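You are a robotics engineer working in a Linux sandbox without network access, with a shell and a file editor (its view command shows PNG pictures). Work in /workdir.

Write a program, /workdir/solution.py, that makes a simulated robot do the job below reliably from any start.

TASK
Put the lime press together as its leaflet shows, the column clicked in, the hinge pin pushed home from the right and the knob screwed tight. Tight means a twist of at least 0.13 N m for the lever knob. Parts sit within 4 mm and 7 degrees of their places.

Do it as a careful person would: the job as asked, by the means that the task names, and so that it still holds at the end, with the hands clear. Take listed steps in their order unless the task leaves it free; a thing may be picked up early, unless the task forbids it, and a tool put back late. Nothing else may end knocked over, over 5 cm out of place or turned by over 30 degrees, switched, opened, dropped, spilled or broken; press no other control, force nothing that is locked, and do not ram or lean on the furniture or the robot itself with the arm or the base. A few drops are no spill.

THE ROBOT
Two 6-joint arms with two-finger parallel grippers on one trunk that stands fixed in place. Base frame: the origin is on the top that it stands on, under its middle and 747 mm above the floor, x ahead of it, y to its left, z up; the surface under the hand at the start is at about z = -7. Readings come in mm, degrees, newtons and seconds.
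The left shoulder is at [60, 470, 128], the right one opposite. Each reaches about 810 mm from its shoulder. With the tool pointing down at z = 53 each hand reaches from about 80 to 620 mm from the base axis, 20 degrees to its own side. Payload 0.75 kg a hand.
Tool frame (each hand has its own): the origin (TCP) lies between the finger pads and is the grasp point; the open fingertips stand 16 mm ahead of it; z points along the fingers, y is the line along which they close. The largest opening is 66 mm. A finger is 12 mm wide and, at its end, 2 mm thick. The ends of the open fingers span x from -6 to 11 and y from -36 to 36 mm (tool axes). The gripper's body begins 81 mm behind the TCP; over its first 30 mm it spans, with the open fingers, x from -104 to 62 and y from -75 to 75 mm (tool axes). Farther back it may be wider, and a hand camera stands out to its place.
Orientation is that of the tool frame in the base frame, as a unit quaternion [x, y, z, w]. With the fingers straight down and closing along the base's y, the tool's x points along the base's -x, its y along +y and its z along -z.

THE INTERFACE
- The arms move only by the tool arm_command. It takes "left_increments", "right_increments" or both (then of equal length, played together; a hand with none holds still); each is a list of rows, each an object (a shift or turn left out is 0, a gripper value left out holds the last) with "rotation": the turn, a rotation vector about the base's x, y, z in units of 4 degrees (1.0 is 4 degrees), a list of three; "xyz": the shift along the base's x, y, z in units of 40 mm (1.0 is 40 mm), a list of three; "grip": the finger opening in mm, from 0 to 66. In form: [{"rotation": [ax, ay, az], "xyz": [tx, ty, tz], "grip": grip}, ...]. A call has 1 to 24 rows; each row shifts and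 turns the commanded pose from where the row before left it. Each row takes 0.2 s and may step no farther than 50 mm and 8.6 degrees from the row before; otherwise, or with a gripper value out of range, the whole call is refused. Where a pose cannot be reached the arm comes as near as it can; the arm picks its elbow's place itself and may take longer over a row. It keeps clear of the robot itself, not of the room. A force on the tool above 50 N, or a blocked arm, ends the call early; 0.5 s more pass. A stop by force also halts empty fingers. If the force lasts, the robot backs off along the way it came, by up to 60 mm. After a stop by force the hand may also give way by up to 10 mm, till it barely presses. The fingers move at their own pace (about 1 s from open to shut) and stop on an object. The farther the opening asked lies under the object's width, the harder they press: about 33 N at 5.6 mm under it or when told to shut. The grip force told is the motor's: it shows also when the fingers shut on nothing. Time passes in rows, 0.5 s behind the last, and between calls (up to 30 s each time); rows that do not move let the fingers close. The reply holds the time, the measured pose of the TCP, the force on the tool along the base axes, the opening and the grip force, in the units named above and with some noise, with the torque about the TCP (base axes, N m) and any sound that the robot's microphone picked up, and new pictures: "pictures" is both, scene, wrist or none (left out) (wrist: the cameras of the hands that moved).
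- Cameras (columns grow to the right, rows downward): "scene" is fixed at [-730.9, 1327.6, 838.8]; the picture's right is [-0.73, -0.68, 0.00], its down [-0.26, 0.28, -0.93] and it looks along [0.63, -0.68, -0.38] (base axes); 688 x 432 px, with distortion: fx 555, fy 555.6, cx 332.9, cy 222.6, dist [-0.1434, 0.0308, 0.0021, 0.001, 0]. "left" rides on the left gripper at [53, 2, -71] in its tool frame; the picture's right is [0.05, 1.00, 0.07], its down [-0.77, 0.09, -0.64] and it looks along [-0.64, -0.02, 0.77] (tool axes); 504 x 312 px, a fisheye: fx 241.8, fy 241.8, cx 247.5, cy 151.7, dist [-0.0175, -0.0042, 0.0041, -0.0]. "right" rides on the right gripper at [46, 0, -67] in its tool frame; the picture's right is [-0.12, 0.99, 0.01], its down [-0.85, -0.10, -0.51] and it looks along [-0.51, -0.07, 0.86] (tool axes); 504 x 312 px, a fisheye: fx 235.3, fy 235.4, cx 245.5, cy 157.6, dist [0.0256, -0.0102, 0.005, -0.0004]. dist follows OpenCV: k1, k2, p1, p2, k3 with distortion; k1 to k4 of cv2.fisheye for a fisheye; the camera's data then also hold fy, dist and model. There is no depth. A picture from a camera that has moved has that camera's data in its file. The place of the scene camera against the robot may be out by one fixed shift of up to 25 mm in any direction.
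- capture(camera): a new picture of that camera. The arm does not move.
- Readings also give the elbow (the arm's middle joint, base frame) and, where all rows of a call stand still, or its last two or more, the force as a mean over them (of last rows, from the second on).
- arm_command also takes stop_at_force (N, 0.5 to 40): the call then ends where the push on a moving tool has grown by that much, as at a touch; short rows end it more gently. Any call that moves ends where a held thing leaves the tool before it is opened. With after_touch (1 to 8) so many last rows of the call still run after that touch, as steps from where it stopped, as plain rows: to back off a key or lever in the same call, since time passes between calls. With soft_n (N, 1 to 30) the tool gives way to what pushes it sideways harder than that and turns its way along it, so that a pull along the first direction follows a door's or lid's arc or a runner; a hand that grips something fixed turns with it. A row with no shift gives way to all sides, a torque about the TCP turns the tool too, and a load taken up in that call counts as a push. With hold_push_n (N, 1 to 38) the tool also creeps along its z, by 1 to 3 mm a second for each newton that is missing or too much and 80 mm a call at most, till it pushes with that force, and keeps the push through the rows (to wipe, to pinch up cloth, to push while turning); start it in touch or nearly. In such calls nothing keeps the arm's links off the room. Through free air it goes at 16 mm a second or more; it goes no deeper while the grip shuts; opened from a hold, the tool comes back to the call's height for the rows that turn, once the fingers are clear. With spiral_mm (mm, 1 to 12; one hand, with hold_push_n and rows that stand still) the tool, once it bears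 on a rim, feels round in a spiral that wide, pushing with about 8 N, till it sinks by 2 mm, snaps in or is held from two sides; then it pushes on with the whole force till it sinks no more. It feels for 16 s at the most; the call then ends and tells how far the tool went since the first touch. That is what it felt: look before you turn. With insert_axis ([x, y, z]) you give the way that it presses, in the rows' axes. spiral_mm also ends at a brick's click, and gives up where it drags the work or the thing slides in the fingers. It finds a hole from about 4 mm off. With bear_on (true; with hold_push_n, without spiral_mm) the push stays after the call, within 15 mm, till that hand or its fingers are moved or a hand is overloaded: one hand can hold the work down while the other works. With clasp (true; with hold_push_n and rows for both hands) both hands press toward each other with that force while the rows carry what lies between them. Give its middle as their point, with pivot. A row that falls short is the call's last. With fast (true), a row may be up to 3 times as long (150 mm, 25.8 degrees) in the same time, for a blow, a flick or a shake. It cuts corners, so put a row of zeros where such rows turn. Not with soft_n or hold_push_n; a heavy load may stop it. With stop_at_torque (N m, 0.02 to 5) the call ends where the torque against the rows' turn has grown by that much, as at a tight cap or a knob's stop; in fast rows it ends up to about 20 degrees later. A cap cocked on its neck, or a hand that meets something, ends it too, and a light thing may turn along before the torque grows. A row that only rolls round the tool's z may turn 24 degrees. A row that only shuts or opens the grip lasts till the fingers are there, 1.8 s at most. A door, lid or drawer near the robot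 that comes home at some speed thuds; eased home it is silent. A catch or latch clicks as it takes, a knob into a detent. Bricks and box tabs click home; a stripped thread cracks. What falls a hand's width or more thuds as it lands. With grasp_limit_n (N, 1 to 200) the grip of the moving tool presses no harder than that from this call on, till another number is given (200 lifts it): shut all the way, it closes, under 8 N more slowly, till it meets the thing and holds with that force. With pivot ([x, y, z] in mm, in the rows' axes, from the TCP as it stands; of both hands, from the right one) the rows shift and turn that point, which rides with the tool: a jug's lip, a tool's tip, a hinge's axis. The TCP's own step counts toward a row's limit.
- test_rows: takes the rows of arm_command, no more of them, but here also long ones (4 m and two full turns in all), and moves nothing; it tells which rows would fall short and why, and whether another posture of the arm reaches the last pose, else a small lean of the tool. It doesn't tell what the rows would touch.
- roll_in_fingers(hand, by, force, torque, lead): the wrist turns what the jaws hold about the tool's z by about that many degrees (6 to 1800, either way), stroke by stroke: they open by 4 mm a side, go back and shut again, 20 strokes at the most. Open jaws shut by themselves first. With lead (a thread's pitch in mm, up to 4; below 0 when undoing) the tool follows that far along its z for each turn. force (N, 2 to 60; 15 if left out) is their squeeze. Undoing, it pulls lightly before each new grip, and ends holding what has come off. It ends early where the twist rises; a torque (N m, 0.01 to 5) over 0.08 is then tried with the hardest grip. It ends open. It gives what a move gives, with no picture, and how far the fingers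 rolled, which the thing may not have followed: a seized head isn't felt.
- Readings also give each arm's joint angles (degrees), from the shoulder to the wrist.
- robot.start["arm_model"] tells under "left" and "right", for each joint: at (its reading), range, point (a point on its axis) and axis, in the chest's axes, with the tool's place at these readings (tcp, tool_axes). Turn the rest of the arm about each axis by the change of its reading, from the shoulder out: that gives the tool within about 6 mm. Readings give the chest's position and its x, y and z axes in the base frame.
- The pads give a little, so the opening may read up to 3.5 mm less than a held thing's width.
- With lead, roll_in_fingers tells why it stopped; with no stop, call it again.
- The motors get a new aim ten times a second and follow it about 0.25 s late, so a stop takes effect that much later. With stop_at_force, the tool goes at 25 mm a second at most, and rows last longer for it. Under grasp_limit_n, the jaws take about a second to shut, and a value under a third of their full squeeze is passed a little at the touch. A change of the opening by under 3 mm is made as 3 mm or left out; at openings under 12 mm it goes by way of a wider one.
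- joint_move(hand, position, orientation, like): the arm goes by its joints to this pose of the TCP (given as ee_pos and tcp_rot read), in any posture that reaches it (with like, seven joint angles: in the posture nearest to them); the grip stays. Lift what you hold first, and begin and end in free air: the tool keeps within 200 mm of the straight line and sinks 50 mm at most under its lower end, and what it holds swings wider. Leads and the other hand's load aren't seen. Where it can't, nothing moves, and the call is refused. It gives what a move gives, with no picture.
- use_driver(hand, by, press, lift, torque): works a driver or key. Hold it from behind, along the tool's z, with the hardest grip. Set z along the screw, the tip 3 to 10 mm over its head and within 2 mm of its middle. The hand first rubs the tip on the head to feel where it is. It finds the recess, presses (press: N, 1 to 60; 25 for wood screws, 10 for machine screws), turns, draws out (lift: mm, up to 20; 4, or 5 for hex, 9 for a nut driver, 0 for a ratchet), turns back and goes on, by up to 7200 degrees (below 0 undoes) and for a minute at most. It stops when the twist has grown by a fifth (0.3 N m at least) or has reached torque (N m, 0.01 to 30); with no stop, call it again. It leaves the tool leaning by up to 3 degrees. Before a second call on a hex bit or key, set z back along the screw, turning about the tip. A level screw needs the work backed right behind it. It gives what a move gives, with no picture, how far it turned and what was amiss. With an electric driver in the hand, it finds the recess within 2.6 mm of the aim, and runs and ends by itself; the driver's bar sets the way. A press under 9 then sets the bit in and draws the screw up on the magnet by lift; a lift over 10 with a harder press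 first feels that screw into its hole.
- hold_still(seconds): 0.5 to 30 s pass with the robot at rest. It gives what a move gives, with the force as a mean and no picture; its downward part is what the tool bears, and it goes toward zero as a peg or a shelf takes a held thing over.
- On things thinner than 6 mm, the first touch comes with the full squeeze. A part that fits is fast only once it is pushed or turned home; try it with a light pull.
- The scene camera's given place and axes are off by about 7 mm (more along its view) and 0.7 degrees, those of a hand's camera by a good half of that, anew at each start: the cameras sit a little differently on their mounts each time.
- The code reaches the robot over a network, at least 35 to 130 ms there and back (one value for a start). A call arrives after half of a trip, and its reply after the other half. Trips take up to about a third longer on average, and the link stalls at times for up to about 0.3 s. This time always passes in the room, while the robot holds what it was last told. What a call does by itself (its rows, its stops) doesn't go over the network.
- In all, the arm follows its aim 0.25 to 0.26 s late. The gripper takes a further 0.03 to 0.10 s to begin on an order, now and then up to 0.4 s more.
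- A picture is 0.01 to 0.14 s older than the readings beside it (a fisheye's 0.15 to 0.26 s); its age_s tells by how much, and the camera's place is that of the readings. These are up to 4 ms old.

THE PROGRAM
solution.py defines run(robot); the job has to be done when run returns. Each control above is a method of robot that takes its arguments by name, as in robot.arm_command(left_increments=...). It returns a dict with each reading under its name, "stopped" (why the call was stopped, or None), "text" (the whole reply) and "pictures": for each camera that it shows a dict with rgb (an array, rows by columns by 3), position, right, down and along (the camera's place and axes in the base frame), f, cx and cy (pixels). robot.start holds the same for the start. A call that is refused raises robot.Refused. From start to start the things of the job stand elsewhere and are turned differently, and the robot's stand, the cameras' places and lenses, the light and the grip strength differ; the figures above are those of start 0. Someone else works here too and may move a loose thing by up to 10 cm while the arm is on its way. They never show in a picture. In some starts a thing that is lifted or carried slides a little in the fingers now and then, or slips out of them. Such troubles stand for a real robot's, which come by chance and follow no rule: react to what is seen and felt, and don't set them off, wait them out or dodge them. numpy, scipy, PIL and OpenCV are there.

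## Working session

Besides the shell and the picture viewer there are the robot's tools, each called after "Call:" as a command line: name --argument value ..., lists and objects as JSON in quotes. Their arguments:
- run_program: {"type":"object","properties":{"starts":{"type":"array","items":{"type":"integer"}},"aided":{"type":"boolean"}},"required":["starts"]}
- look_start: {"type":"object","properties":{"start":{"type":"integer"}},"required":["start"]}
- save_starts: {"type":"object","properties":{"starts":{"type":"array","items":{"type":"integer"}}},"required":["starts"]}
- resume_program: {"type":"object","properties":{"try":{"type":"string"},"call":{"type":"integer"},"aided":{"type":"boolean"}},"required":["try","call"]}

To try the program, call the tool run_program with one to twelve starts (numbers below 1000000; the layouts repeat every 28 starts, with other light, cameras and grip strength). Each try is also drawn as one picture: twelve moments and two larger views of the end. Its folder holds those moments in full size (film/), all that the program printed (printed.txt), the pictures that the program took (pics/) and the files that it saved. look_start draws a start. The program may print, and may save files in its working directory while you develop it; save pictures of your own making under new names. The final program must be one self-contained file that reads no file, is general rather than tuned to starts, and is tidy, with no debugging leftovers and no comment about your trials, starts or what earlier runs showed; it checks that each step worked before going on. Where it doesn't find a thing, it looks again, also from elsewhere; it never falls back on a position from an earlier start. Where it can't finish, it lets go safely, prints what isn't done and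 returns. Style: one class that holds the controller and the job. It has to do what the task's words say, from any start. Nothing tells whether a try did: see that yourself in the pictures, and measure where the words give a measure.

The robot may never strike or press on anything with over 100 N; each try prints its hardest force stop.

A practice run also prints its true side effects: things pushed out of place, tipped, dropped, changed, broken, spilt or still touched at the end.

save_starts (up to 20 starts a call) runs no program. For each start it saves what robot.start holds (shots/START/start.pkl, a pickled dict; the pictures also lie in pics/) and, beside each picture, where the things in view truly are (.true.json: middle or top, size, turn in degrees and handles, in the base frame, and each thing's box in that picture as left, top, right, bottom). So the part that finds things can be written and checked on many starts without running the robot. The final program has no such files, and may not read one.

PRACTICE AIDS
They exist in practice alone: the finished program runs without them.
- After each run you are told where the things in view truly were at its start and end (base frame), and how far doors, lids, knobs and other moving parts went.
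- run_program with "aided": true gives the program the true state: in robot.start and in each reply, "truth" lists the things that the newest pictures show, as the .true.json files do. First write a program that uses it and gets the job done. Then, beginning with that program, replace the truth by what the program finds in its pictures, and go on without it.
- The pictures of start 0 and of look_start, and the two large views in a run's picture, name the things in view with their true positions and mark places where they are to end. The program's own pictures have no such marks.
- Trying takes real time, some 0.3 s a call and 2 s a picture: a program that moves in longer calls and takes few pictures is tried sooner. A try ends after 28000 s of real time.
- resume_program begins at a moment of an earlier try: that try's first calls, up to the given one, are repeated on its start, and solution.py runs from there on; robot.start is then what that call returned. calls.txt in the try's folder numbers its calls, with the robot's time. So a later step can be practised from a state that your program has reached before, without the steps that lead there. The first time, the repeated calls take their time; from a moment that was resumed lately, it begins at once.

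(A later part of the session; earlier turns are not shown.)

```bash
cd /workdir && cat src/c_parts.py src/d_fit.py
```

```text
# ---------------------------------------------------------------- the parts of the press

# Each part's frame has z = 0 where the part stands.  The press's x points to its front, its y to the pin's head.
BOWL_X, TOWER_TOP, COLUMN_LENGTH, HOLE_Z, STUD_X, PIN_RADIUS, CHEEK_Y = 75.0, 85.7, 166.0, 156.0, 146.0, 8.8, 11.4
PLATE_TOP, RACK_TOP, HINGE_Z, PIN_HEAD = 14.3, 10.0, 24.0, 13.7
COLUMN_IN_RACK, FUNNEL_IN_RACK = np.array([-70.6, -40.6, RACK_TOP]), np.array([61.6, -37.4, 14.0])
SEATS = {"column": shift(z=55.7), "cup": shift(BOWL_X, 0, 11.7), "holder": shift(z=TOWER_TOP),
         "funnel": shift(BOWL_X, 0, 69.5), "cone": shift(BOWL_X, 0, 97.5), "spring": shift(z=111.7),
         "head": shift(z=155.7), "lever": shift(z=187.7),
         "pin": shift(0, CHEEK_Y, 211.7 - PIN_RADIUS) @ turn("z", -90), "knob": shift(STUD_X, 0, 224.7)}
# What guides each part into its seat, and how far from the seat the two begin to overlap.
GUIDES = {"column": ("base", 30), "cup": ("base", 3), "holder": ("column", 136), "funnel": ("holder", 26),
          "cone": ("funnel", 10), "spring": ("column", 110), "head": ("column", 66), "lever": ("column", 22.4),
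          "pin": ("lever", 32), "knob": ("lever", 12)}
# How deep in its guide a part may still catch on a ledge, and whether it fits closely along and across the press.
LEDGES = {"column": (1, 1, 1), "holder": (7, 1, 1), "spring": (7, 1, 1), "head": (7, 1, 1), "lever": (1, 0, 1),
          "cone": (1, 0, 0), "knob": (0, 0, 0)}
# How far from its seat the fingers leave a part at the latest.
SHORT = {"column": 4.0, "holder": 4.0, "pin": 9.0}
# The point of a part that goes in first, where that is not its origin.
NOSES = {"lever": (0, 0, 11.6), "pin": (32, 0, PIN_RADIUS)}
TONES = {"base": GREEN, "holder": GREEN, "head": GREEN, "lever": GREEN, "pin": BLACK, "knob": BLACK}
ROUND = ("cup", "funnel", "cone", "spring", "knob")


@functools.cache
def solids():
    green, upright = {"bevel": 1.2, "tone": GREEN}, turn("x", 90)
    lying = shift(z=PIN_RADIUS) @ turn("y", 90)
    roof = np.array([(-13, 33), (14, 33), (14, 37), (0, 41.5), (-13, 37)])
    return {
        "base": [pierced(outline(-29.6, 129.7, -54.8, 54.8, 2, [14] * 4), PLATE_TOP, (BOWL_X, 0, 27.4), 11.7,
                         hole_trust=0.3, **green),
                 sleeve((20.45, 17.5), (10.25, 7.4), PLATE_TOP, TOWER_TOP)],
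        "column": [moved(upright, pierced(outline(-10, 10, 0, COLUMN_LENGTH, -7, (9.9, 9.9, 0, 0)), 7,
                                          (0, HOLE_Z, 3.25)))],
        "cup": [lathe([(0, 0), (25.5, 0), (25.5, 49.5), (23.7, 49.5), (23.7, 1.5), (0, 1.5)],
                      tone=(PLAIN, PLAIN, BRIGHT, DARK, PLAIN), trust=(0, 0.7, 1, 1.5, 0, 0))],
        "holder": [sleeve((17.6, 14.75), (10.4, 7.55), 0, 26), block(16.6, 44, -8.9, 8.9, 0, 10, **green),
                   moved(shift(BOWL_X), lathe([(33.9, 0), (33.9, 9.8), (24.85, 9.8), (24.85, 0), (33.9, 0)],
                                              **green))],
        "funnel": [lathe([(2.6, 0), (4.7, 0), (4.7, 5.5), (24, 19.5), (24, 26), (29.4, 26), (29.4, 37.8),
                          (27.5, 37.8), (27.5, 28), (22, 28), (22, 20.4), (2.6, 7), (2.6, 0)],
                         tone=[PLAIN] * 6 + [BRIGHT, DARK, BRIGHT, DARK, BRIGHT, DARK])],
        "cone": [lathe([(0, 0), (26.5, 0), (26.5, 1.2), (18.6, 1.2), (18.6, 10), (17.5, 17), (15.5, 23), (11.8, 28),
                        (6, 32), (0, 34.6)], tone=[BRIGHT, PLAIN, BRIGHT] + [PLAIN] * 6,
                       trust=(1, 1, 1, 0, *[0.7] * 6))],
        "spring": [lathe([(15.4, 0), (15.4, 44), (13.3, 44), (13.3, 0), (15.4, 0)], bevel=1, pitch=(5.5, 5.5, 0, 0, 0),
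                         tone=(BRIGHT, BRIGHT, PLAIN, PLAIN), trust=(1, 1, 0.3, 0, 1))],
        "head": [sleeve((17.6, 14.75), (10.4, 7.55), 0, 32), block(16.6, 84, -9, 9, 24.3, 32, **green),
                 moved(shift(BOWL_X), lathe([(0, 0), (27.7, 0), (27.5, 5), (26.5, 10), (24.5, 15), (21, 19), (15, 22),
                                             (9, 24.5), (0, 25)], trust=0.6))],
        "lever": [block(67.5, 84, -7.1, 7.1, 0, 25, **green), block(14, 158, -7.4, 7.4, 25, 37, **green),
                  *(moved(upright, pierced(outline(-12.2, 24, 11.6, 37, y, [4] * 4), y + 3.8, (0, 24, 3.3),
                                           tone=GREEN)) for y in (-CHEEK_Y, CHEEK_Y - 3.8)),
                  moved(upright, capped([np.c_[roof, np.full(5, y)] for y in (-7.6, 7.6)], tone=GREEN)),
                  moved(shift(STUD_X), lathe([(0, 37), (3.5, 37), (3.5, 48.6), (0, 48.6)], 16))],
        "pin": [moved(lying, lathe([(0, -13.7), (PIN_RADIUS, -13.7), (PIN_RADIUS, 0), (0, 0)], 24, tone=BLACK)),
                moved(lying, lathe([(0, 0), (2.9, 0), (2.9, 28), (1.6, 32), (0, 32)], 16))],
        "knob": [lathe([(0, 0), (9.4, 0), (12.3, 4), (14.9, 9), (15.6, 14), (15.6, 19), (13.9, 24), (11, 26.8),
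                        (6, 29), (0, 29.5)], tone=BLACK)],
        "rack": [block(-104.6, 104.6, -74.7, 74.7, 0, RACK_TOP, tone=(PLAIN, PLAIN, WOOD)),
                 pierced(outline(27.8, 95.4, -71.3, -3.4, RACK_TOP), 40, (61.6, -37.4, 25.4)),
                 block(-91.6, -50.1, -58.6, -22.7, RACK_TOP, 39.5), block(-97, -56, 27.3, 62.6, RACK_TOP, 20),
                 block(-19, -1, -30, -22, RACK_TOP, 19)],
        "leaflet": [moved(turn("y", -54), block(0, 330, -212, 212, -2, 0, tone=BRIGHT))],
    }


# ---------------------------------------------------------------- the robot's own shape

# Pieces are given by two rectangles (x0, x1, y0, y1, z); a finger's y counts from its pad.
FINGER = (((-22.7, 20, 5.6, 27.6, -42), (-2.3, 7.5, 0, 1.8, 16)),
          ((-27, 29, 6, 34, -62), (-23, 27, 5.6, 30, -42)), ((-18, 20, 4, 34, -78), (-20, 22, 4, 34, -62)))


def piece(lower, upper):
    return np.array([outline(*lower), outline(*upper)])


def finger_pieces(opening):
    pieces = [piece(*ends) + (0, opening / 2, 0) for ends in FINGER]
    return [side for corners in pieces for side in (corners, corners[:, ::-1] * (1, -1, 1))]


def fingertips(opening):
    """The edges of the fingers that stand out against the room for the hand's own camera."""
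    root = [(19.1, 27.6, -42), (-22.7, 27.6, -42), (-22.7, 5.65, -42), (23, 5.65, -42)]
    tip = [(7.7, 1.8, 16), (-2.3, 1.8, 16), (-2.3, 0.05, 16), (7.3, 0.05, 16)]
    corners = np.array([0.8 * np.array(root) + 0.2 * np.array(tip), tip]) + (0, opening / 2, 0)
    return shape_of([capped(list(side), tone=BLACK, trust=(0, 0, 1, 1))
                     for side in (corners, corners[:, ::-1] * (1, -1, 1))])


def clear_of_fingers(lens, mount, opening, size):
    """The mask of the pixels that show the room."""
    spots = np.dstack(np.meshgrid(np.arange(size[1]), np.arange(size[0])))
    clear = (norm(spots - lens.centre) < 0.505 * size[1]).astype(np.uint8)
    clear[[0, -1]] = clear[:, [0, -1]] = 0
    for lower, upper in finger_pieces(opening):
        rings = pixels(lens, apply(inverse(mount), np.linspace(lower, upper, 6)))
        for pair in zip(rings, rings[1:]):
            cv2.fillConvexPoly(clear, cv2.convexHull(np.concatenate(pair).round().astype(np.int32)), 0)
    return cv2.erode(clear, cv2.getStructuringElement(cv2.MORPH_ELLIPSE, (7, 7)))


def box(x0, x1, y0, y1, z0, z1):
    return piece((x0, x1, y0, y1, z0), (x0, x1, y0, y1, z1))


def cells_of(pieces):
    """Convex pieces with their bounding planes."""
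    corners = np.array(pieces, float)
    lower, upper = corners[:, 0], corners[:, 1]
    sides = unit(np.cross(np.roll(upper, -1, axis=1) - lower, upper - np.roll(lower, -1, axis=1)))
    normals = np.concatenate([sides, np.broadcast_to([UP, -UP], (len(corners), 2, 3))], axis=1)
    corners = corners.reshape(-1, 8, 3)
    return Record(corners=corners, planes=np.dstack([normals, -(normals @ corners.transpose(0, 2, 1)).max(axis=2)]))


@functools.cache
def arm_cells(opening):
    """The fingers, the rail, the camera, the bracket, the wrist and the two links, each in its link's frame."""
    hand = [*finger_pieces(opening), box(-28, 28, -75, 75, -106, -72), box(28, 66, -18, 18, -92, -62),
            box(-117, -28, -25, 25, -145, -88), box(-32, 32, -45, 45, -222, -106)]
    upper_arm = piece((-25, 25, -45, 45, 0), (-25, 85, -45, 45, 325))
    cells = cells_of([*hand, box(-25, 25, -40, 40, -FOREARM, 0), upper_arm])
    cells.links = [5] * len(hand) + [3, 1]
    return cells


def cloud_of(faces, spacing):
    """Points all over the faces, about that far apart."""
    points = []
    for corners in faces:
        a, b, c = np.roll(corners, -np.argmin(norm(corners - np.roll(corners, -1, axis=0))), axis=0)
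        edge = np.linspace(a, b, int(2 + 1.5 * norm(b - a) / spacing))
        points.append(np.linspace(edge, c, int(2 + 1.5 * norm(c - a) / spacing)).reshape(-1, 3))
    points = np.concatenate([faces.reshape(-1, 3), *points])
    return points[np.unique(np.floor(points / spacing) @ (1e8, 1e4, 1), return_index=True)[1]]


@functools.lru_cache(maxsize=32)
def part_shape(name, scale):
    shape = shape_of(solids()[name], scale)
    bounds = [scale * np.c_[solid.faces.min(axis=(0, 1)), solid.faces.max(axis=(0, 1))] for solid in solids()[name]]
    shape.cells, shape.core = cells_of([box(*bound.ravel()) for bound in bounds]), bounds[0].mean(axis=1)
    shape.cloud = cloud_of(shape.faces, 14 if name == "leaflet" else 5.5)
    return shape


def in_press(name, scale):
    return pose_of(scale * SEATS[name][:3, 3], SEATS[name][:3, :3]) if name in SEATS else np.eye(4)


@functools.lru_cache(maxsize=2)
def press_shape(names, scale):
    return shape_of([moved(in_press(name, scale), part_shape(name, scale)) for name in names])


def symmetries(name, scale, step=15):
    """The turns that leave a part as it is."""
    if name == "pin":
        axis = shift(z=scale * PIN_RADIUS)
        return [axis @ turn("x", angle) @ inverse(axis) for angle in range(0, 360, step)]
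    turns = [turn("z", angle) for angle in range(0, 360, step if name in ROUND else 180 if name == "column" else 360)]
    if name == "spring":
        turns += [shift(z=part_shape(name, scale).high[2]) @ DOWN @ spin for spin in turns]
    return turns


@functools.cache
def resting_poses(name, scale):
    """The ways in which a part can lie with its core over the origin, the upright one first."""
    shape = part_shape(name, scale)
    volumes = np.linalg.det(shape.faces)
    corners = shape.faces.reshape(-1, 3) - volumes @ shape.faces.sum(axis=1) / (4 * volumes.sum())
    hull, downs = ConvexHull(corners), [-UP]
    turns = np.array(symmetries(name, scale))[:, :3, :3]
    for k in np.argsort(-hull.equations[:, 3]):
        down = hull.equations[k, :3]
        bears = np.linalg.lstsq(corners[hull.simplices[k]].T, down, rcond=None)[0].min() > -1e-6
        low = hull.equations[k, 3] > -32 * scale
        if bears and low and angle_between((turns @ down)[:, None], np.array(downs)).min() > 30:
            downs.append(down)
    rests = []
    for down in downs:
        tipped = pose_of((0, 0, 0), Rotation.align_vectors([-UP], [down])[0].as_matrix())
        rests.append(shift(*-apply(tipped, shape.core)[:2], -apply(tipped, shape.faces)[..., 2].min()) @ tipped)
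    return [shift(*-shape.core[:2]), *rests[1:]]

# ---------------------------------------------------------------- fitting shapes to pictures

# How far the true edge of a part may lie from that of its shape.
SHAPE_SLOP = 0.25


def channels(rgb):
    """The smoothed picture with its greenness as a fourth channel."""
    image = cv2.GaussianBlur(rgb.astype(np.float32), (0, 0), 0.7)
    return np.dstack([image, 150 * (image[..., 1] - image[..., 0]) / (image[..., 1] + image[..., 0] + 30)])


def body_of(shape, pose, spread=None, about=None, hand=None):
    """A shape at a pose.  With a spread (three shifts and turns in the frame about) a fit may move it."""
    about = shift(*apply(pose, shape.middle)) if about is None else about
    return Record(shape=shape, pose=pose, spread=spread, about=about, hand=hand, support=0.0, seen=0.0)


def visible_edges(view, body, bodies):
    """The body's edge points that show in a view, with their pixels and normals there."""
    eye = view.pose[:3, 3]
    local, normal, weight, tone, keep = contours(body.shape, apply(inverse(body.pose), eye))
    world = apply(body.pose, local)
    spots = project(view, world)
    shown = sample(view.clear, spots[None], cv2.INTER_NEAREST)[0] > 0 if len(spots) else np.zeros(0, bool)
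    for other in bodies:
        if other is not body:
            middle = apply(other.pose, other.shape.middle) - eye
            near = np.flatnonzero(shown & (norm(np.cross(unit(world - eye), middle)) < other.shape.radius))
            if len(near):
                back = inverse(other.pose)
                lifted = world[near] + 1.5 * unit(eye - world[near])
                shown[near] = ~hidden(other.shape.faces, apply(back, eye), apply(back, lifted))
    across = project(view, apply(body.pose, local + 0.1 * normal)) - spots
    coil = project(view, apply(body.pose, local + body.shape.marks["pitch"][keep, None] * UP)) - spots
    coil *= (np.sign(dot(coil, across)) * (norm(coil) > 4) * tone.any(axis=1))[:, None]
    zoom = view.lens.focal[0] / norm(world[shown] - eye)
    return Record(view=view, body=body, local=local[shown], spots=spots[shown], across=unit(across[shown]),
                  weight=np.minimum(weight[shown] * zoom / 4, 1.5), tone=tone[shown], slop=SHAPE_SLOP * zoom,
                  coil=coil[shown], keep=keep[shown])


def find_steps(edges, reach):
    """Adds the steps in colour that cross each edge point's normal: their offsets and how plain they are."""
    offsets = np.arange(-reach - 1, reach + 1.1, 0.5)
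    across, aside = edges.across[:, None], (edges.across @ [[0, 1], [-1, 0]])[:, None]
    line = edges.spots[:, None] + offsets[:, None] * across
    rows = [sample(edges.view.image, line + k * aside, cv2.INTER_CUBIC) for k in (-1.5, 0, 1.5)]
    if edges.coil.any():
        # The outline of a coil is where the picture turns from even to ribbed.
        ribs = np.ptp([sample(edges.view.image, line + k * edges.coil[:, None]) for k in np.linspace(0, 1, 8)], axis=0)
        ribs = 40 * np.log(norm(ribs) + edges.view.grain)[..., None] * edges.tone[:, None]
        rows = np.where(edges.coil.any(axis=1)[:, None, None], ribs, rows)
    mean = sum(rows) / 3
    step = mean[:, :-2] - mean[:, 2:]
    slope = norm(step)
    suits = 0.4 + 0.6 * np.clip(2 * dot(unit(step[:, 1:-1]), edges.tone[:, None]), -0.5, 1)
    suits[~edges.tone.any(axis=1)] = 1
    skew = norm(rows[2] - rows[0])[:, 2:-2] / 3
    before, peak, after = slope[:, :-2], slope[:, 1:-1], slope[:, 2:]
    plain = (peak > before) * (peak >= after) * peak ** 2 / (peak ** 2 + edges.view.grain ** 2)
    plain *= (peak ** 2 / (peak ** 2 + 2 * skew ** 2 + 1e-6)) ** 2
    plain *= suits ** 2 * peak / (ndimage.maximum_filter1d(suits * peak, 13, axis=1) + 1e-6)
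    place = offsets[2:-2] + 0.25 * np.clip((after - before) / (2 * peak - before - after + 1e-6), -1, 1)
    best = np.argsort(-plain, axis=1)[:, :6]
    edges.place, edges.plain = (np.take_along_axis(x, best, axis=1) for x in (place, plain))


def pull_of(edges, blur):
    """World points, their pixel gradients, how far the picture's steps pull them, and how surely."""
    world = apply(edges.body.pose, edges.local)
    spots = project(edges.view, world[None] + 0.1 * np.eye(4, 3)[:, None])
    slope = dot(spots[:3] - spots[3], edges.across).T / 0.1
    miss = edges.place - dot(spots[3] - edges.spots, edges.across)[:, None]
    share = edges.plain * np.exp(-0.5 * miss ** 2 / (blur ** 2 + edges.slop[:, None] ** 2))
    total = share.sum(axis=1)
    return world, slope, dot(share ** 2, miss) / (dot(share, share) + 1e-12), total / (total + 0.15)


def twist_rows(world, slope, frame):
    axes = frame[:3, :3]
    return np.c_[slope @ axes, np.radians(np.cross(world - frame[:3, 3], slope) @ axes)]


def gather_edges(views, bodies, blockers, reach):
    found = [visible_edges(view, body, [*bodies, *blockers]) for view in views for body in bodies]
    found = [edges for edges in found if len(edges.spots) > 3]
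    for edges in found:
        find_steps(edges, reach)
    return found


def fit(views, bodies, blockers=(), blurs=(4, 2, 1), leader=None):
    """Moves the bodies that have a spread onto the edges in the views, and rates how well all are borne out.

    Each view may be a little off, except against what its own hand holds.  With a leader, things are placed
    as that hand sees them.
    """
    wobble = {hand: np.repeat((0.4, 0.08), 3) * (1 if leader is None else 0.1 if hand == leader else 3)
              for hand in HANDS}
    views = [Record(**{**vars(view), "about": view.pose, "spread": wobble[view.hand]}) for view in views]
    free = [body for body in bodies if body.spread is not None] + views
    starts = [item.pose for item in free]
    slot = {id(item): slice(6 * k, 6 * k + 6) for k, item in enumerate(free)}
    prior = np.concatenate([item.spread for item in free]) ** -2.0
    state, found, normal = np.zeros(len(prior)), [], np.diag(prior)
    for blur in blurs:
        found = gather_edges(views, bodies, blockers, 2 + 2.5 * blur)
        for softness in blur * np.array([1, 1, 0.85, 0.7, 0.6]):
            normal, drive = np.diag(prior), -prior * state
            for edges in found:
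                world, slope, miss, sure = pull_of(edges, softness)
                rows = np.zeros((len(world), len(state)))
                if edges.body.spread is not None:
                    rows[:, slot[id(edges.body)]] = twist_rows(world, slope, edges.body.about)
                if edges.body.hand != edges.view.hand:
                    rows[:, slot[id(edges.view)]] = -twist_rows(world, slope, edges.view.about)
                weighted = rows.T * (edges.weight * sure / ((0.7 + 0.3 * softness) ** 2 + edges.slop ** 2))
                normal, drive = normal + weighted @ rows, drive + weighted @ miss
            state += np.linalg.solve(normal, drive)
            for item, start in zip(free, starts):
                item.pose = item.about @ from_six(state[slot[id(item)]]) @ inverse(item.about) @ start
    doubt = np.sqrt(np.diag(np.linalg.inv(normal)))
    for body in bodies:
        own = [edges for edges in found if edges.body is body]
        body.seen = sum(edges.weight.sum() for edges in own)
        body.support = sum(edges.weight @ pull_of(edges, 0.6)[3] for edges in own) / (body.seen + 3)
        if body.spread is not None:
            body.change, body.doubt = state[slot[id(body)]], doubt[slot[id(body)]]
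    return views
```

```bash
cd /workdir && cat src/g_paths.py src/h_grips.py src/n_seeing.py; cat dev/harness.py dev/whole.py dev/ed.py; cat dev/sm dev/lg
```

```text
# ---------------------------------------------------------------- room to move

FAR = 40.0
FINGER_BONUS = 8.0


@functools.cache
def fixture_cloud():
    """The robot's mast and the feet of its arms."""
    mast = [lathe([(0, 0), (55, 0), (55, 50), (40, 100), (0, 100)], 16),
            moved(shift(z=100) @ turn("y", -15), block(-20, 20, -25, 25, 0, 400))]
    foot = [block(-200, 105, -105, 105, 0, 12), lathe([(0, 12), (72, 12), (72, 70), (0, 70)], 16)]
    feet = [moved(shift(*SHOULDER[hand][:2]), solid) for hand in HANDS for solid in foot]
    return cloud_of(shape_of(mast + feet).faces, 14)


@functools.cache
def arm_clouds():
    return [cloud_of(capped(list(corners.reshape(2, 4, 3))).faces, 14) for corners in arm_cells(50).corners]


@functools.cache
def hand_shape(opening):
    return shape_of([capped(list(corners.reshape(2, 4, 3)), trust=0) for corners in arm_cells(opening).corners[:10]])


def arm_cloud(hand, q):
    links = link_poses(hand, q)
    return np.concatenate([apply(links[k], cloud) for k, cloud in zip(arm_cells(50).links, arm_clouds())])


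def gaps(cells, frames, cloud, floor):
    """How far each cell, placed in its frame, stays from the cloud and the floor."""
    axes, origins = frames[:, :3, :3].transpose(0, 2, 1), frames[:, None, :3, 3]
    corners, normals = cells.corners @ axes + origins, cells.planes[..., :3] @ axes
    offsets = cells.planes[..., 3] - dot(normals, origins)
    low, high = corners.min(axis=1) - FAR, corners.max(axis=1) + FAR
    result = np.minimum(low[:, 2] + FAR - floor, FAR)
    result[10:] = FAR
    for group in np.split(np.arange(len(corners)), [k for k in (6, 10) if k < len(corners)]):
        inside = (cloud > low[group].min(axis=0)[:, None]) & (cloud < high[group].max(axis=0)[:, None])
        distance = normals[group] @ cloud[:, inside.all(axis=0)] + offsets[group, :, None]
        result[group] = np.minimum(result[group], distance.max(axis=1).min(axis=1, initial=FAR))
    return result


def arm_room(hand, q, opening, cloud, floor):
    """The arm's least distance from anything.  The fingers may come closer than the rest."""
    cells = arm_cells(round(opening))
    room = gaps(cells, np.array(link_poses(hand, q))[cells.links], cloud, floor)
    return min(room[:6].min() + FINGER_BONUS, room[6:].min())


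def part_room(shape, pose, cloud, floor=-np.inf):
    return gaps(shape.cells, pose[None], cloud, floor).min()


def joint_distance(a, b):
    """Roughly how far the hand travels between two postures."""
    return norm((a - b) * (8, 7, 6, 3.5, 3.5, 2))


def steerable(q):
    return q[4] > 12 and q[2] > 20 and wrist_radius(q) > 90 and np.minimum(q - JOINT_LOW, JOINT_HIGH - q).min() > 3


def raised(hand, q, height):
    """The posture with the tool higher, and drawn toward the shoulder as far as that takes."""
    tool = forward(hand, q)
    inward = -turn("z", q[0])[:2, 0]
    options = (joints_for(hand, shift(*inward * back, height) @ tool, 3) for back in range(0, 240, 20))
    return next((option for option in options if option is not None and steerable(option)), q)


def find_route(hand, start, goal, room, margin):
    """Postures that lead from start to goal with the margin kept, or as much of it as the two ends allow."""
    ends = [(end, room(end) - 2) for end in (start, goal)]

    def free(a, b):
        stations = np.linspace(a, b, int(3 + joint_distance(a, b) / 20))
        return all(room(q) >= min(margin, *(least + margin * joint_distance(q, end) / 150 for end, least in ends))
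                   for q in (*stations[2::4], *stations[::4], *stations[1::2]))

    nodes = [start, goal] + [raised(hand, end, height) for end in (start, goal) for height in (40, 100, 170, 250)]
    nodes += [np.r_[end[0], shoulder, 85, end[3:]] for end in (start, goal) for shoulder in (-10, -32)]
    dice, tested = np.random.default_rng(0), {}
    for scatter in (0.4, 0.4, 1, 0.4, 1, 1.5, 0.7, 0):
        cost = joint_distance(np.array(nodes)[:, None], np.array(nodes)) + 30
        while True:
            for (i, j), passable in tested.items():
                cost[i, j] = cost[j, i] = cost[i, j] * passable
            behind, path = dijkstra(cost, indices=1, return_predecessors=True)[1], [0]
            if behind[0] < 0:
                break
            while path[-1] != 1:
                i, j = path[-1], behind[path[-1]]
                if (i, j) not in tested:
                    tested[i, j] = free(nodes[i], nodes[j])
                if not tested[i, j]:
                    break
                path.append(j)
            else:
                return [nodes[k] for k in path]
        extra = [node + scatter * dice.normal(0, (14, 10, 10, 15, 15, 40)) for node in nodes[:14] + 4 * nodes[:2]]
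        nodes += [q for q in extra if steerable(q) and room(q) > margin]
    return None


def paced(hand, postures, pace):
    """The path through the postures, cut into rows of at most that many mm; it starts and ends gently."""
    path = []
    for a, b in zip(postures, postures[1:]):
        tools = [forward(hand, q) for q in np.linspace(a, b, 9)]
        steps = np.array([step_between(one, two) for one, two in zip(tools, tools[1:])])
        count = int(1 + 8.3 * max(norm(steps[:, :3]).max() / pace, norm(steps[:, 3:]).max() / min(8.4, pace / 3)))
        path += list(np.linspace(a, b, count + 1)[1:])
    if len(path) > 2 and pace > 15:
        path = [0.6 * postures[0] + 0.4 * path[0], *path[:-1],
                *(path[-1] + rest * (path[-2] - path[-1]) for rest in (0.4, 0.1, 0))]
    return path


def slides(base, clouds):
    """Every pose to which the base can be slid: poses, the pose before each, and the clouds met on the way.

    The first cloud stays where it is; the others may be cleared away, and count as one bit each.
    """
    half = (base.shape.high - base.shape.low)[:2] / 2 + 11
    middle = flat(apply(base.pose, base.shape.core))
    places = middle + lattice(*(12 * np.round((corner - middle) / 12) for corner in (90 - 400j, 600 + 150j)), 12)
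    turns = flat(base.pose[:2, 0]) * np.exp(1j * np.radians(np.arange(0, 360, 10)))
    met, near = np.zeros((2, len(turns), *places.shape), int)
    for (k, spin), (bit, cloud) in itertools.product(enumerate(turns), enumerate(clouds)):
        points, spots = (at_height(items / spin, 0)[..., :2] / half for items in (flat(cloud), places))
        room = KDTree(points).query(spots, p=np.inf, distance_upper_bound=1.2)[0]
        met[k] += (room < 1) << bit
        near[k] += (room < 1.2) << bit
    nodes, start = np.arange(met.size).reshape(met.shape), np.abs(places - middle).argmin()
    toll = (1 + 2 * (near > 0) + 10.0 * np.bitwise_count(met) + 1000 * (met & 1)).ravel().astype(float)
    graph = sparse.csr_array((met.size, met.size))
    for step in itertools.product((-1, 0, 1), repeat=3):
        a, b = (grid[:, 1:-1, 1:-1].ravel() for grid in (nodes, np.roll(nodes, step, (0, 1, 2))))
        graph += sparse.csr_array((norm(step) * toll[b], (a, b)), graph.shape)
    far, before = dijkstra(graph, indices=start, return_predecessors=True)
    met, steps = met.ravel(), np.where(np.isfinite(far), 0, 999)
    met[start] = 0
    for node in np.argsort(far)[1:np.isfinite(far).sum()]:
        met[node], steps[node] = met[node] | met[before[node]], steps[before[node]] + 1
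    turns = np.repeat(turns, places.size)
    origins = np.tile(places.ravel(), len(nodes)) - turns * flat(base.shape.core)
    return Record(origins=origins, turns=turns, before=before, met=met | (near.ravel() & ~1), steps=steps)


# ---------------------------------------------------------------- ways to hold the parts

PAD, TIP = np.array([2.5, 0, 10]), np.array([2.5, 0, 16])
BACK_OFF = 45.0
# A grip with this demerit serves only to shift a part on the table.
SHIFT_ONLY = 6.0
# The spot between the pads, the width there, the headings and the best tilt of the tool, and the grip's demerit.
PINCHES = {
    "base": [((0, 0, 56), 40.9, (90, 270), 0, 0), ((0, 0, 56), 35, (0, 180), 0, 0)],
    "column": [((0, 0, 90), 14, (0,), 45, 0), ((0, 0, 125), 14, (0,), 35, 1), ((0, 0, 105), 20, (90,), 40, 2)],
    "cup": [((0, 0, 34), 51, (0,), 20, 0)],
    "holder": [((0, 0, 18), 29.5, (0, 180), 45, 0), ((0, 0, 21), 35.2, (90, 270), 45, 1.5),
               ((32, 0, 9), 17.8, (0, 180), 20, SHIFT_ONLY),
               *((apply(shift(BOWL_X) @ turn("z", way), (0, 29.4, 9)), 9, (way, way + 180), 20, SHIFT_ONLY)
                 for way in range(-180, 1, 45))],
    "funnel": [((0, 0, 34), 58.8, (0,), 10, 0), *(((0, y, 37), 1.9, (0,), 5, 1) for y in (-28.45, 28.45))],
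    "cone": [((0, 0, 10), 36.4, (0,), 15, 0)],
    "spring": [((0, 0, 31), 30.8, (0,), 30, 0)],
    "head": [((0, 0, 19), 29.5, (0, 180), 25, 0), ((34, 0, 30), 18, (0, 180), 20, 3),
             ((BOWL_X, 0, 10), 55.2, (45, 135, 225, 315), 20, SHIFT_ONLY)],
    "lever": [((x, 0, 31), 14.8, (0, 180), 30, abs(x - 50) / 30) for x in (36, 55, 76, 100, 125)],
    "pin": [((-7, 0, 9.3), 17.6, (0,), 0, 0), ((-7, 0, 9.3), 17.6, (180,), 0, 2),
            *(((x, 0, 10), 5.8, (0, 180), 0, SHIFT_ONLY) for x in (10, 22)),
            ((9.15, 0, 10), 45.7, (90, 270), 0, 2 * SHIFT_ONLY)],
    "knob": [((-2.5, 0, 16.5), 31.2, (0,), 0, 0)],
}


@functools.cache
def grips_for(name, scale):
    """The poses of the tool in a part's frame in which it can hold the part, the best first."""
    cloud, grips = part_shape(name, scale).cloud.T, []
    for spot, width, headings, best, demerit in PINCHES[name]:
        opening = min(scale * width + 9, 66)
        cells = cells_of(arm_cells(round(opening)).corners[:10].reshape(-1, 2, 4, 3))
        for way, tilt in itertools.product(headings, range(-180, 180, 10)):
            tool = shift(*scale * np.array(spot)) @ turn("z", way) @ turn("y", -best - tilt) @ DOWN @ shift(*-PAD)
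            room = gaps(cells, tool[None], cloud, -np.inf)
            if room[:6].min() > 1.5 and room[6:].min() > 7:
                slant = SHIFT_ONLY if tilt and name == "knob" else min((tilt / 18) ** 2, SHIFT_ONLY)
                grips.append(Record(tool=tool, width=scale * width, opening=opening,
                                    cost=demerit + slant + abs(tilt) / 100))
    return sorted(grips, key=lambda grip: grip.cost)


def strain(q):
    """How awkward a posture is."""
    if q is None or q[4] < 14 or q[2] < 26 or wrist_radius(q) < 100:
        return np.inf
    elbow, forearm, wrist, roll = np.abs(q[2:]).tolist()
    excess = ((60 - elbow) / 20, (36 - elbow) / 5, (35 - wrist) / 15, (wrist - 110) / 10, (forearm - 60) / 35,
              (roll - 140) / 20, (170 - wrist_radius(q)) / 35)
    return sum(part * part for part in excess if part > 0) + (forearm / 120) ** 2 + (roll / 300) ** 2


def easiest(hand, tools, lift, opening, cloud, floor, limit=np.inf):
    """Which of the tool's poses is easiest to reach, also backed off and lifted: its cost and its index."""
    options = []
    for index, tool in enumerate(tools):
        if tool[2, 2] < -0.3 and strain(joints_for(hand, tool, 5)) < limit:
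            stations = (tool, tool @ shift(z=-BACK_OFF), shift(*lift) @ tool, shift(*lift / 2) @ tool)
            postures = [joints_for(hand, station, 5) for station in stations]
            options.append((max(map(strain, postures)), index, postures))
    best = None
    for cost, index, postures in sorted(options):
        total = cost
        for q in postures:
            if total < limit:
                room = arm_room(hand, q, opening, cloud, floor - 1)
                total = max(total, cost + (max(18 - room, 0) / 6) ** 2 if room > 9 else np.inf)
        if total < limit:
            limit, best = total, index
    return (np.inf, None) if best is None else (limit, best)
    # ------------------------------------------------------------ finding things

    def look(self, hand):
        """A view from the hand's camera, taken with the arm at rest."""
        self.wait(0.5)
        picture = self.robot.capture(camera=hand)["pictures"][hand]
        return prepare(Record(hand=hand, joints=read_joints(self.reply, hand), opening=self.opening(hand),
                              mount=self.mount[hand], lens=lens_of(picture), rgb=picture["rgb"]), self.errors)

    def survey(self, swing=0.0):
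        """Views of the whole table; with a swing of the arms they are taken from other places."""
        views = []
        for hand in HANDS:
            self.travel(hand, PARKED[hand], OPEN)
        for hand in HANDS:
            for posture in [*(np.array(SURVEY[hand]) + swing * np.eye(6)[0]), PARKED[hand]]:
                if arm_room(hand, posture, OPEN, self.obstacles(hand), self.table) > 20:
                    self.travel(hand, posture)
                    views.append(self.look(hand))
        return views

    def shape(self, name):
        return part_shape(name, 1.0 if name == "leaflet" else self.scale)

    def on_table(self, pose):
        return shift(*pose[:2, 3], self.table) @ turn("z", heading(pose[:2, 0]))

    def free_places(self, name, area, step):
        """Places in the area that no other thing takes up, with the levels that a part would lie on there."""
        places = lattice(*area, step).ravel()
        spots = [at_height(places, self.table)]
        for other, height in (("rack", RACK_TOP), ("base", PLATE_TOP)):
            if other in self.things and other != name:
                spots.append(at_height(places[under(self.things[other], places, 4)], self.table + self.scale * height))
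        spots, taken = np.concatenate(spots), KDTree(np.r_[self.clutter[:0 if name == "pin" else None], fixture_cloud()])
        spots = spots[taken.query(spots + 12 * UP, distance_upper_bound=16)[0] > 15]
        for other, body in self.things.items():
            for corners in body.shape.cells.corners if other != name else ():
                local = apply(inverse(body.pose), spots + 6 * UP)
                spots = spots[((local < corners.min(axis=0)) | (local > corners.max(axis=0))).any(axis=1)]
        return flat(spots), spots[:, 2]

    def rated(self, name, views, found):
        """Bodies fitted to the poses that a search found, the likeliest first."""
        others, bodies = [body for other, body in self.things.items() if other != name], []
        lean = 7 if name in ("pin", "lever", "funnel") else 1
        for score, pose in found:
            body = body_of(self.shape(name), pose, np.array([5, 5, 1.5 + lean / 2, lean, lean, 6]))
            fit(views, [body], others, (2, 1) if name in SEATS else (6, 3, 1.5))
            body.merit = body.support + min(score, 0.7)
            bodies.append(body)
        return sorted(bodies, key=lambda body: -body.merit)

    def sightings(self, name, views, area=WORK_AREA, tipped=False):
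        """Where in the area a part may stand upright, or lie in any other way."""
        shape, rests, found = self.shape(name), resting_poses(name, self.scale), []
        bare = blanked(views, [body for other, body in self.things.items() if other == "leaflet"])
        for rest in rests[1:] if tipped else rests[:1]:
            step = 8 if name == "base" else 5 if tipped and name not in TONES else 4
            places, levels = self.free_places(name, area, step)
            if name in TONES:
                core = at_height(places, levels + apply(rest, shape.core)[2])
                likely = tone_share(views, core, TONES[name]) > (0.55 if TONES[name] == GREEN else 0.4)
                places, levels = places[likely], levels[likely]
            if name == "column" and not tipped:
                levels[:] = self.table + self.scale * RACK_TOP
            if name == "funnel" and not tipped and "rack" in self.things:
                seat = apply(self.things["rack"].pose, self.scale * FUNNEL_IN_RACK)
                places, levels = np.r_[places, flat(seat)], np.r_[levels, seat[2]]
            upright = abs(rest[2, 2]) > 0.98
            yaws = ([0] if upright and name in ROUND else [0, 45, 90, 135] if upright and name == "column"
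                    else np.arange(0, 360, 4 if shape.radius > 60 else 10 if name == "pin" else 20))
            if len(places):
                found += search(bare, shape, rest, TONES.get(name, BRIGHT), places, levels, yaws, step)
        return self.rated(name, views, sorted(found, key=lambda item: -item[0])[:10])

    def keep(self, name, bodies):
        if bodies and bodies[0].support > CLEAR:
            self.things[name] = bodies[0]

    def calibrate_on(self, views):
        """Finds the arms' errors, the table's height and the size of the press, and with them its green parts."""
        fingers = [finger_sight([view for view in views if view.hand == hand]) for hand in HANDS]
        errors = calibrate(np.zeros(24), [], [], fingers, blurs=(12, 8, 4, 2, 1))[0]
        links = link_views([prepare(view, errors) for view in views])
        self.errors = calibrate(errors, views, links, fingers, blurs=(20, 8, 3, 1.2, 0.7))[0]
        self.table, self.scale, self.things = -4.0, 1.0, {}
        for names, blurs in ((("base",), (5, 2.5, 1.2)), (("holder", "head"), (2, 1, 0.7))):
            for name in names:
                for body in self.sightings(name, views)[:1]:
                    if name == "base" or (body.support > SURE and abs(body.pose[2, 3] - self.table) < 5):
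                        self.things[name], body.pose = body, self.on_table(body.pose)
            self.errors, rise, growth = calibrate(self.errors, views, links, fingers, [*self.things.values()], blurs)
            self.table, self.scale = self.table + rise, self.scale * growth
            for name, body in self.things.items():
                body.shape = self.shape(name)

    def find_surroundings(self, views):
        """Finds the leaflet, the rack with the column, and all coloured things that are no part of the job."""
        places = lattice(*WORK_AREA, 14).ravel()
        for name, tone, yaws in (("leaflet", BRIGHT, np.arange(-30, 31, 3)), ("rack", WOOD, np.arange(0, 360, 6))):
            found = search(views, self.shape(name), np.eye(4), tone, places, np.full(len(places), self.table), yaws, 14)
            self.keep(name, self.rated(name, views, found))
        if "rack" in self.things:
            seat = self.things["rack"].pose @ shift(*self.scale * COLUMN_IN_RACK)
            self.keep("column", self.rated("column", views, [(0.5, seat), (0.5, seat @ turn("z", 90))]))
        self.keep("lever", self.sightings("lever", views))
        places = lattice(WORK_AREA[0], WORK_AREA[1] + 200j, 6)
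        vivid = tone_share(blanked(views, self.things.values()), at_height(places.ravel(), self.table + 30), VIVID)
        vivid = ndimage.binary_fill_holes(vivid.reshape(places.shape) > 0.6)
        for body in self.things.values():
            vivid &= ~under(body, places, 15)
        places = places[ndimage.binary_dilation(ndimage.binary_opening(vivid), iterations=1)]
        self.clutter = np.concatenate([at_height(places, self.table + z) for z in (15, 35, 57)])

    def find_small_parts(self, views, names):
        """Gives these parts the places that suit them best together; one that stands nowhere may lie tipped."""

        def worth(choice):
            cores = [apply(body.pose, body.shape.core) for body in choice if body]
            apart = all(norm(a - b) > 20 for a, b in itertools.combinations(cores, 2))
            return apart * sum(body.merit for body in choice if body)

        for tipped in (False, True):
            missing = [name for name in names if name not in self.things]
            options = [[body for body in self.sightings(name, views, tipped=tipped) if body.support > SURE] + [None]
                       for name in missing]
            best = max(itertools.product(*options), key=worth)
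            self.things.update({name: body for name, body in zip(missing, best) if body})

"""Development wrapper: counts calls, logs them, saves states and fits."""
import lib,traceback
from lib import *
class Spy:
    def __init__(s,r,n=0): s.r=r;s.start=r.start;s.Refused=r.Refused;s.n=n;s.log=[];s.truth={}
    def __getattr__(s,k):
        def f(**kw):
            rep=getattr(s.r,k)(**kw);s.n+=1;s.log.append((s.n,k,kw,{a:b for a,b in rep.items() if a not in('pictures','text') and (a!='truth' or k=='capture')}))
            for t in rep.get('truth') or []: s.truth[NAMES.get(t['name'],t['name'])]=t
            if rep.get('stopped'): say(s.n,'STOPPED',rep['stopped'])
            if rep.get('heard'): say(s.n,'HEARD',rep['heard'])
            return rep
        return f
_out=None
def say(*a):
    global _out
    if _out is None: _out=open('log.txt','a')
    print(*[np.round(x,2) if isinstance(x,(float,np.ndarray)) else x for x in a],file=_out,flush=True)
def raw(v): return Record(**{**{k:x for k,x in vars(v).items() if k not in('image','clear')},'rgb':os.getcwd()+f'/v/{v.n}.png'})
class Dev(PressBuilder):
    def __init__(s,robot,state=None):
        if robot: os.makedirs('v',exist_ok=True);lib.print=lambda *a:(say(s.robot.n,'!!',*a))
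        if state is None: super().__init__(Spy(robot))
        else: s.restore(pickle.load(open(state,'rb')) if isinstance(state,str) else state);s.robot=Spy(robot,s.n) if robot else None;s.reply=robot.start if robot else s.last
    def state(s):
        d={k:x for k,x in vars(s).items() if k not in('robot','reply','things','shots','fitted','quiet')}
        d['things']={n:Record(**{**vars(b),'shape':None}) for n,b in s.things.items()};d['n']=s.robot.n;d['truth']=s.robot.truth;d['last']={a:b for a,b in s.reply.items() if a not in('pictures','truth')};return pickle.loads(pickle.dumps(d))
    def restore(s,d):
        s.failed_grips=[];s.clicked="column" in d["done"];vars(s).update(d)
        for n,b in s.things.items(): b.shape=s.shape(n)
    def save(s,tag): pickle.dump(s.state(),open(f'state_{tag}.pkl','wb'));say('==',tag,'call',s.robot.n,'t',s.reply['time'],'cpu',round(time.process_time()))
    def look(s,h):
        v=super().look(h);v.n=s.robot.n;cv2.imwrite(f'v/{v.n}.png',v.rgb[...,::-1]);pickle.dump(raw(v),open(f'v/{v.n}.pkl','wb'));return v
    def measure(s,views,spreads,*a,**k):
        keep=lib.fit;got=[];lib.fit=lambda *x:got.extend(keep(*x))
        try: B=super().measure(views,spreads,*a,**k)
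        finally: lib.fit=keep
        if s.robot:
            s.shots.append((views,spreads,a,B,got))
            if not s.quiet: s.note(s.state(),*s.shots.pop())
        return B
    shots=[];quiet=False
    def note(s,st,views,spreads,a,B,got,tag=''):
        f=f'v/m{s.robot.n:04d}'
        while os.path.exists(f+'.pkl'): f+='b'
        pickle.dump((st,[raw(v) for v in views],spreads,a,[b.pose for b in B]+[v.pose for v in got]),open(f+'.pkl','wb'))
        ch=lambda n,b:to_six(inverse(b.about)@b.pose@inverse(st['things']['base' if n=='press' else n].pose)@b.about).round(1)
        say(s.robot.n,'m'+tag,*[f'{n} s{b.support:.2f}/{b.seen:.0f} {ch(n,b)}' for n,b in zip(spreads,B)])
    def confirm(s,views,name,*a,**k):
        if not s.robot: return super().confirm(views,name,*a,**k)
        st=s.state();s.quiet=True;s.shots=[]
        try: r=super().confirm(views,name,*a,**k)
        finally: s.quiet=False
        P=s.things['base' if name=='press' else name].pose
        s.note(st,*max(s.shots,key=lambda x:x[3][0].support+np.allclose(x[3][0].pose,P)),str(len(s.shots))+('' if r else 'NO'));s.shots=[];return r
    def advance(s,hand,goal,*a,**k):
        n=s.robot.n;r=super().advance(hand,goal,*a,**k);e=step_between(s.tool(hand),goal);say(s.robot.n,f'adv {r:.1f} n{s.robot.n-n}',e[:3].round(1),f'r{norm(e[3:]):.1f} F',np.round(s.reply[hand+'_force']).astype(int));return r
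    def set_grip(s,hand,*a,**k):
        r=super().set_grip(hand,*a,**k);a[0]<1 and say(s.robot.n,'grip',s.opening(hand),s.reply[hand+'_gripper_force']);return r
    def explore(s):
        super().explore();say('scale',s.scale,'table',s.table,*[f'{n[:3]}{b.support*100:.0f}' for n,b in s.things.items()]);s.save('survey')
    def site_for_press(s):
        r=super().site_for_press();say('site',r.path[-1][:2,3],heading(r.path[-1][:2,0]),r.blocking,len(r.path),r.cost);return r
    def grasp(s,n,w):
        say(s.robot.n,'# grasp',n,w.hand,f'c{w.cost:.1f}',to_six(w.grip.tool).round());s.save(f'{s.robot.n}');super().grasp(n,w)
    def fit_part(s,n): s.save(f'{n}_{s.robot.n}');super().fit_part(n);say(s.robot.n,'## fitted',n,s.robot.n)
    def line_up(s,n): s.save(f'{n}_taken_{s.robot.n}');super().line_up(n);s.save(f'{n}_lined_{s.robot.n}')
    def take_stock(s,n): s.save(f'stock_{s.robot.n}');super().take_stock(n)
    def stroke(s,*a): r=super().stroke(*a);say(s.robot.n,'stroke',np.array(r));return r
def guarded(c,f):
    try: f()
    except Exception: say('!! CRASH','\n'.join(l[:160] for l in traceback.format_exc(-4).split('\n')[1:] if l.strip(' ^~')))
    c.save('end');pickle.dump(c.robot.log,open('calls.pkl','wb'))
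def view(v,e):
    if isinstance(v,str): v=pickle.load(open(v,'rb'))
    if isinstance(v.rgb,str): v.rgb=cv2.imread(v.rgb)[...,::-1].copy()
    return prepare(v,e)
def shot(path):
    st,V,spreads,a,poses=pickle.load(open(path,'rb'));c=Dev(None,st);return c,[view(v,c.errors) for v in V],spreads,a,poses
def survey_views(run):
    d=f'/workdir/runs/{run}';c=Dev(None,d+'/state_survey.pkl');N=sorted(int(os.path.basename(f)[:-4]) for f in glob.glob(d+'/v/[0-9]*.pkl'))
    return c,[view(f'{d}/v/{n}.pkl',c.errors) for n in N if n<=c.n][-17:]
import sys; sys.path.insert(0,'/workdir/dev')
from harness import *
def run(robot):
    c=Dev(robot);guarded(c,c.build)
def sub(f,a,b,n=1):
    f='/workdir/src/'+f;s=open(f).read();assert a in s,(f,a);assert n!=1 or s.count(a)==1,('many',a);open(f,'w').write(s.replace(a,b))
def between(f,a,b,new):
    f='/workdir/src/'+f;s=open(f).read();i=s.index(a);j=s.index(b,i+1) if b else len(s);open(f,'w').write(s[:i]+new+s[j:])
def redef(f,new):
    """replace the def whose name starts new"""
    import re
    new=new.strip('\n');head=re.search(r'^( *)def (\w+)\(',new,re.M);ind=head.group(1)
    f='/workdir/src/'+f;L=open(f).read().split('\n');i=next(k for k,l in enumerate(L) if l.startswith(head.group(0)))
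    j=next((k for k in range(i+1,len(L)) if L[k].strip() and len(L[k])-len(L[k].lstrip())<=len(ind)),len(L))
    while not L[j-1].strip(): j-=1
    open(f,'w').write('\n'.join(L[:i]+new.split('\n')+L[j:]))
#!/bin/bash
# summary of runs
for d in /workdir/runs/${1}*; do echo "$(basename $d): $(grep -E '^scale|^site|!!|## fitted|STOPPED|HEARD|== end' $d/log.txt | sed 's/^[0-9]* ## fitted \(...\)[a-z]* /\1/;s/Trying again, as//;s/STOPPED stopped in row [0-9]* (\(.\)[a-z]* hand):/STOP\1/;s/; the commanded.*//;s/ and bears again.*//;s/  */ /g;s/\[ /[/g;s/\(\.[0-9]\)[0-9]/\1/g' | cut -c1-${2:-110} | tr '\n' '|')"; done
#!/bin/bash
# lg RUN [from to]
d=$(ls -d /workdir/runs/${1} /workdir/runs/${1}* 2>/dev/null | if [ -d "/workdir/runs/${1}" ] && [ -n "$1" ]; then head -1; else tail -1; fi)
sed 's/  */ /g;s/\[ /[/g;s/ \]/]/g;s/np.float64//g;s/-0\. /0 /g;s/-0\.\]/0]/g;s/\([0-9]\)\. /\1 /g;s/\([0-9]\)\.\]/\1]/g;s/\([[ -]\)0\./\1./g' $d/log.txt | awk -v a=${2:-0} -v b=${3:-99999} '{if ($1 ~ /^[0-9]+$/) n=$1; if (n+0>=a && n+0<=b && ($1!="==" || $2=="end")) print}'
```

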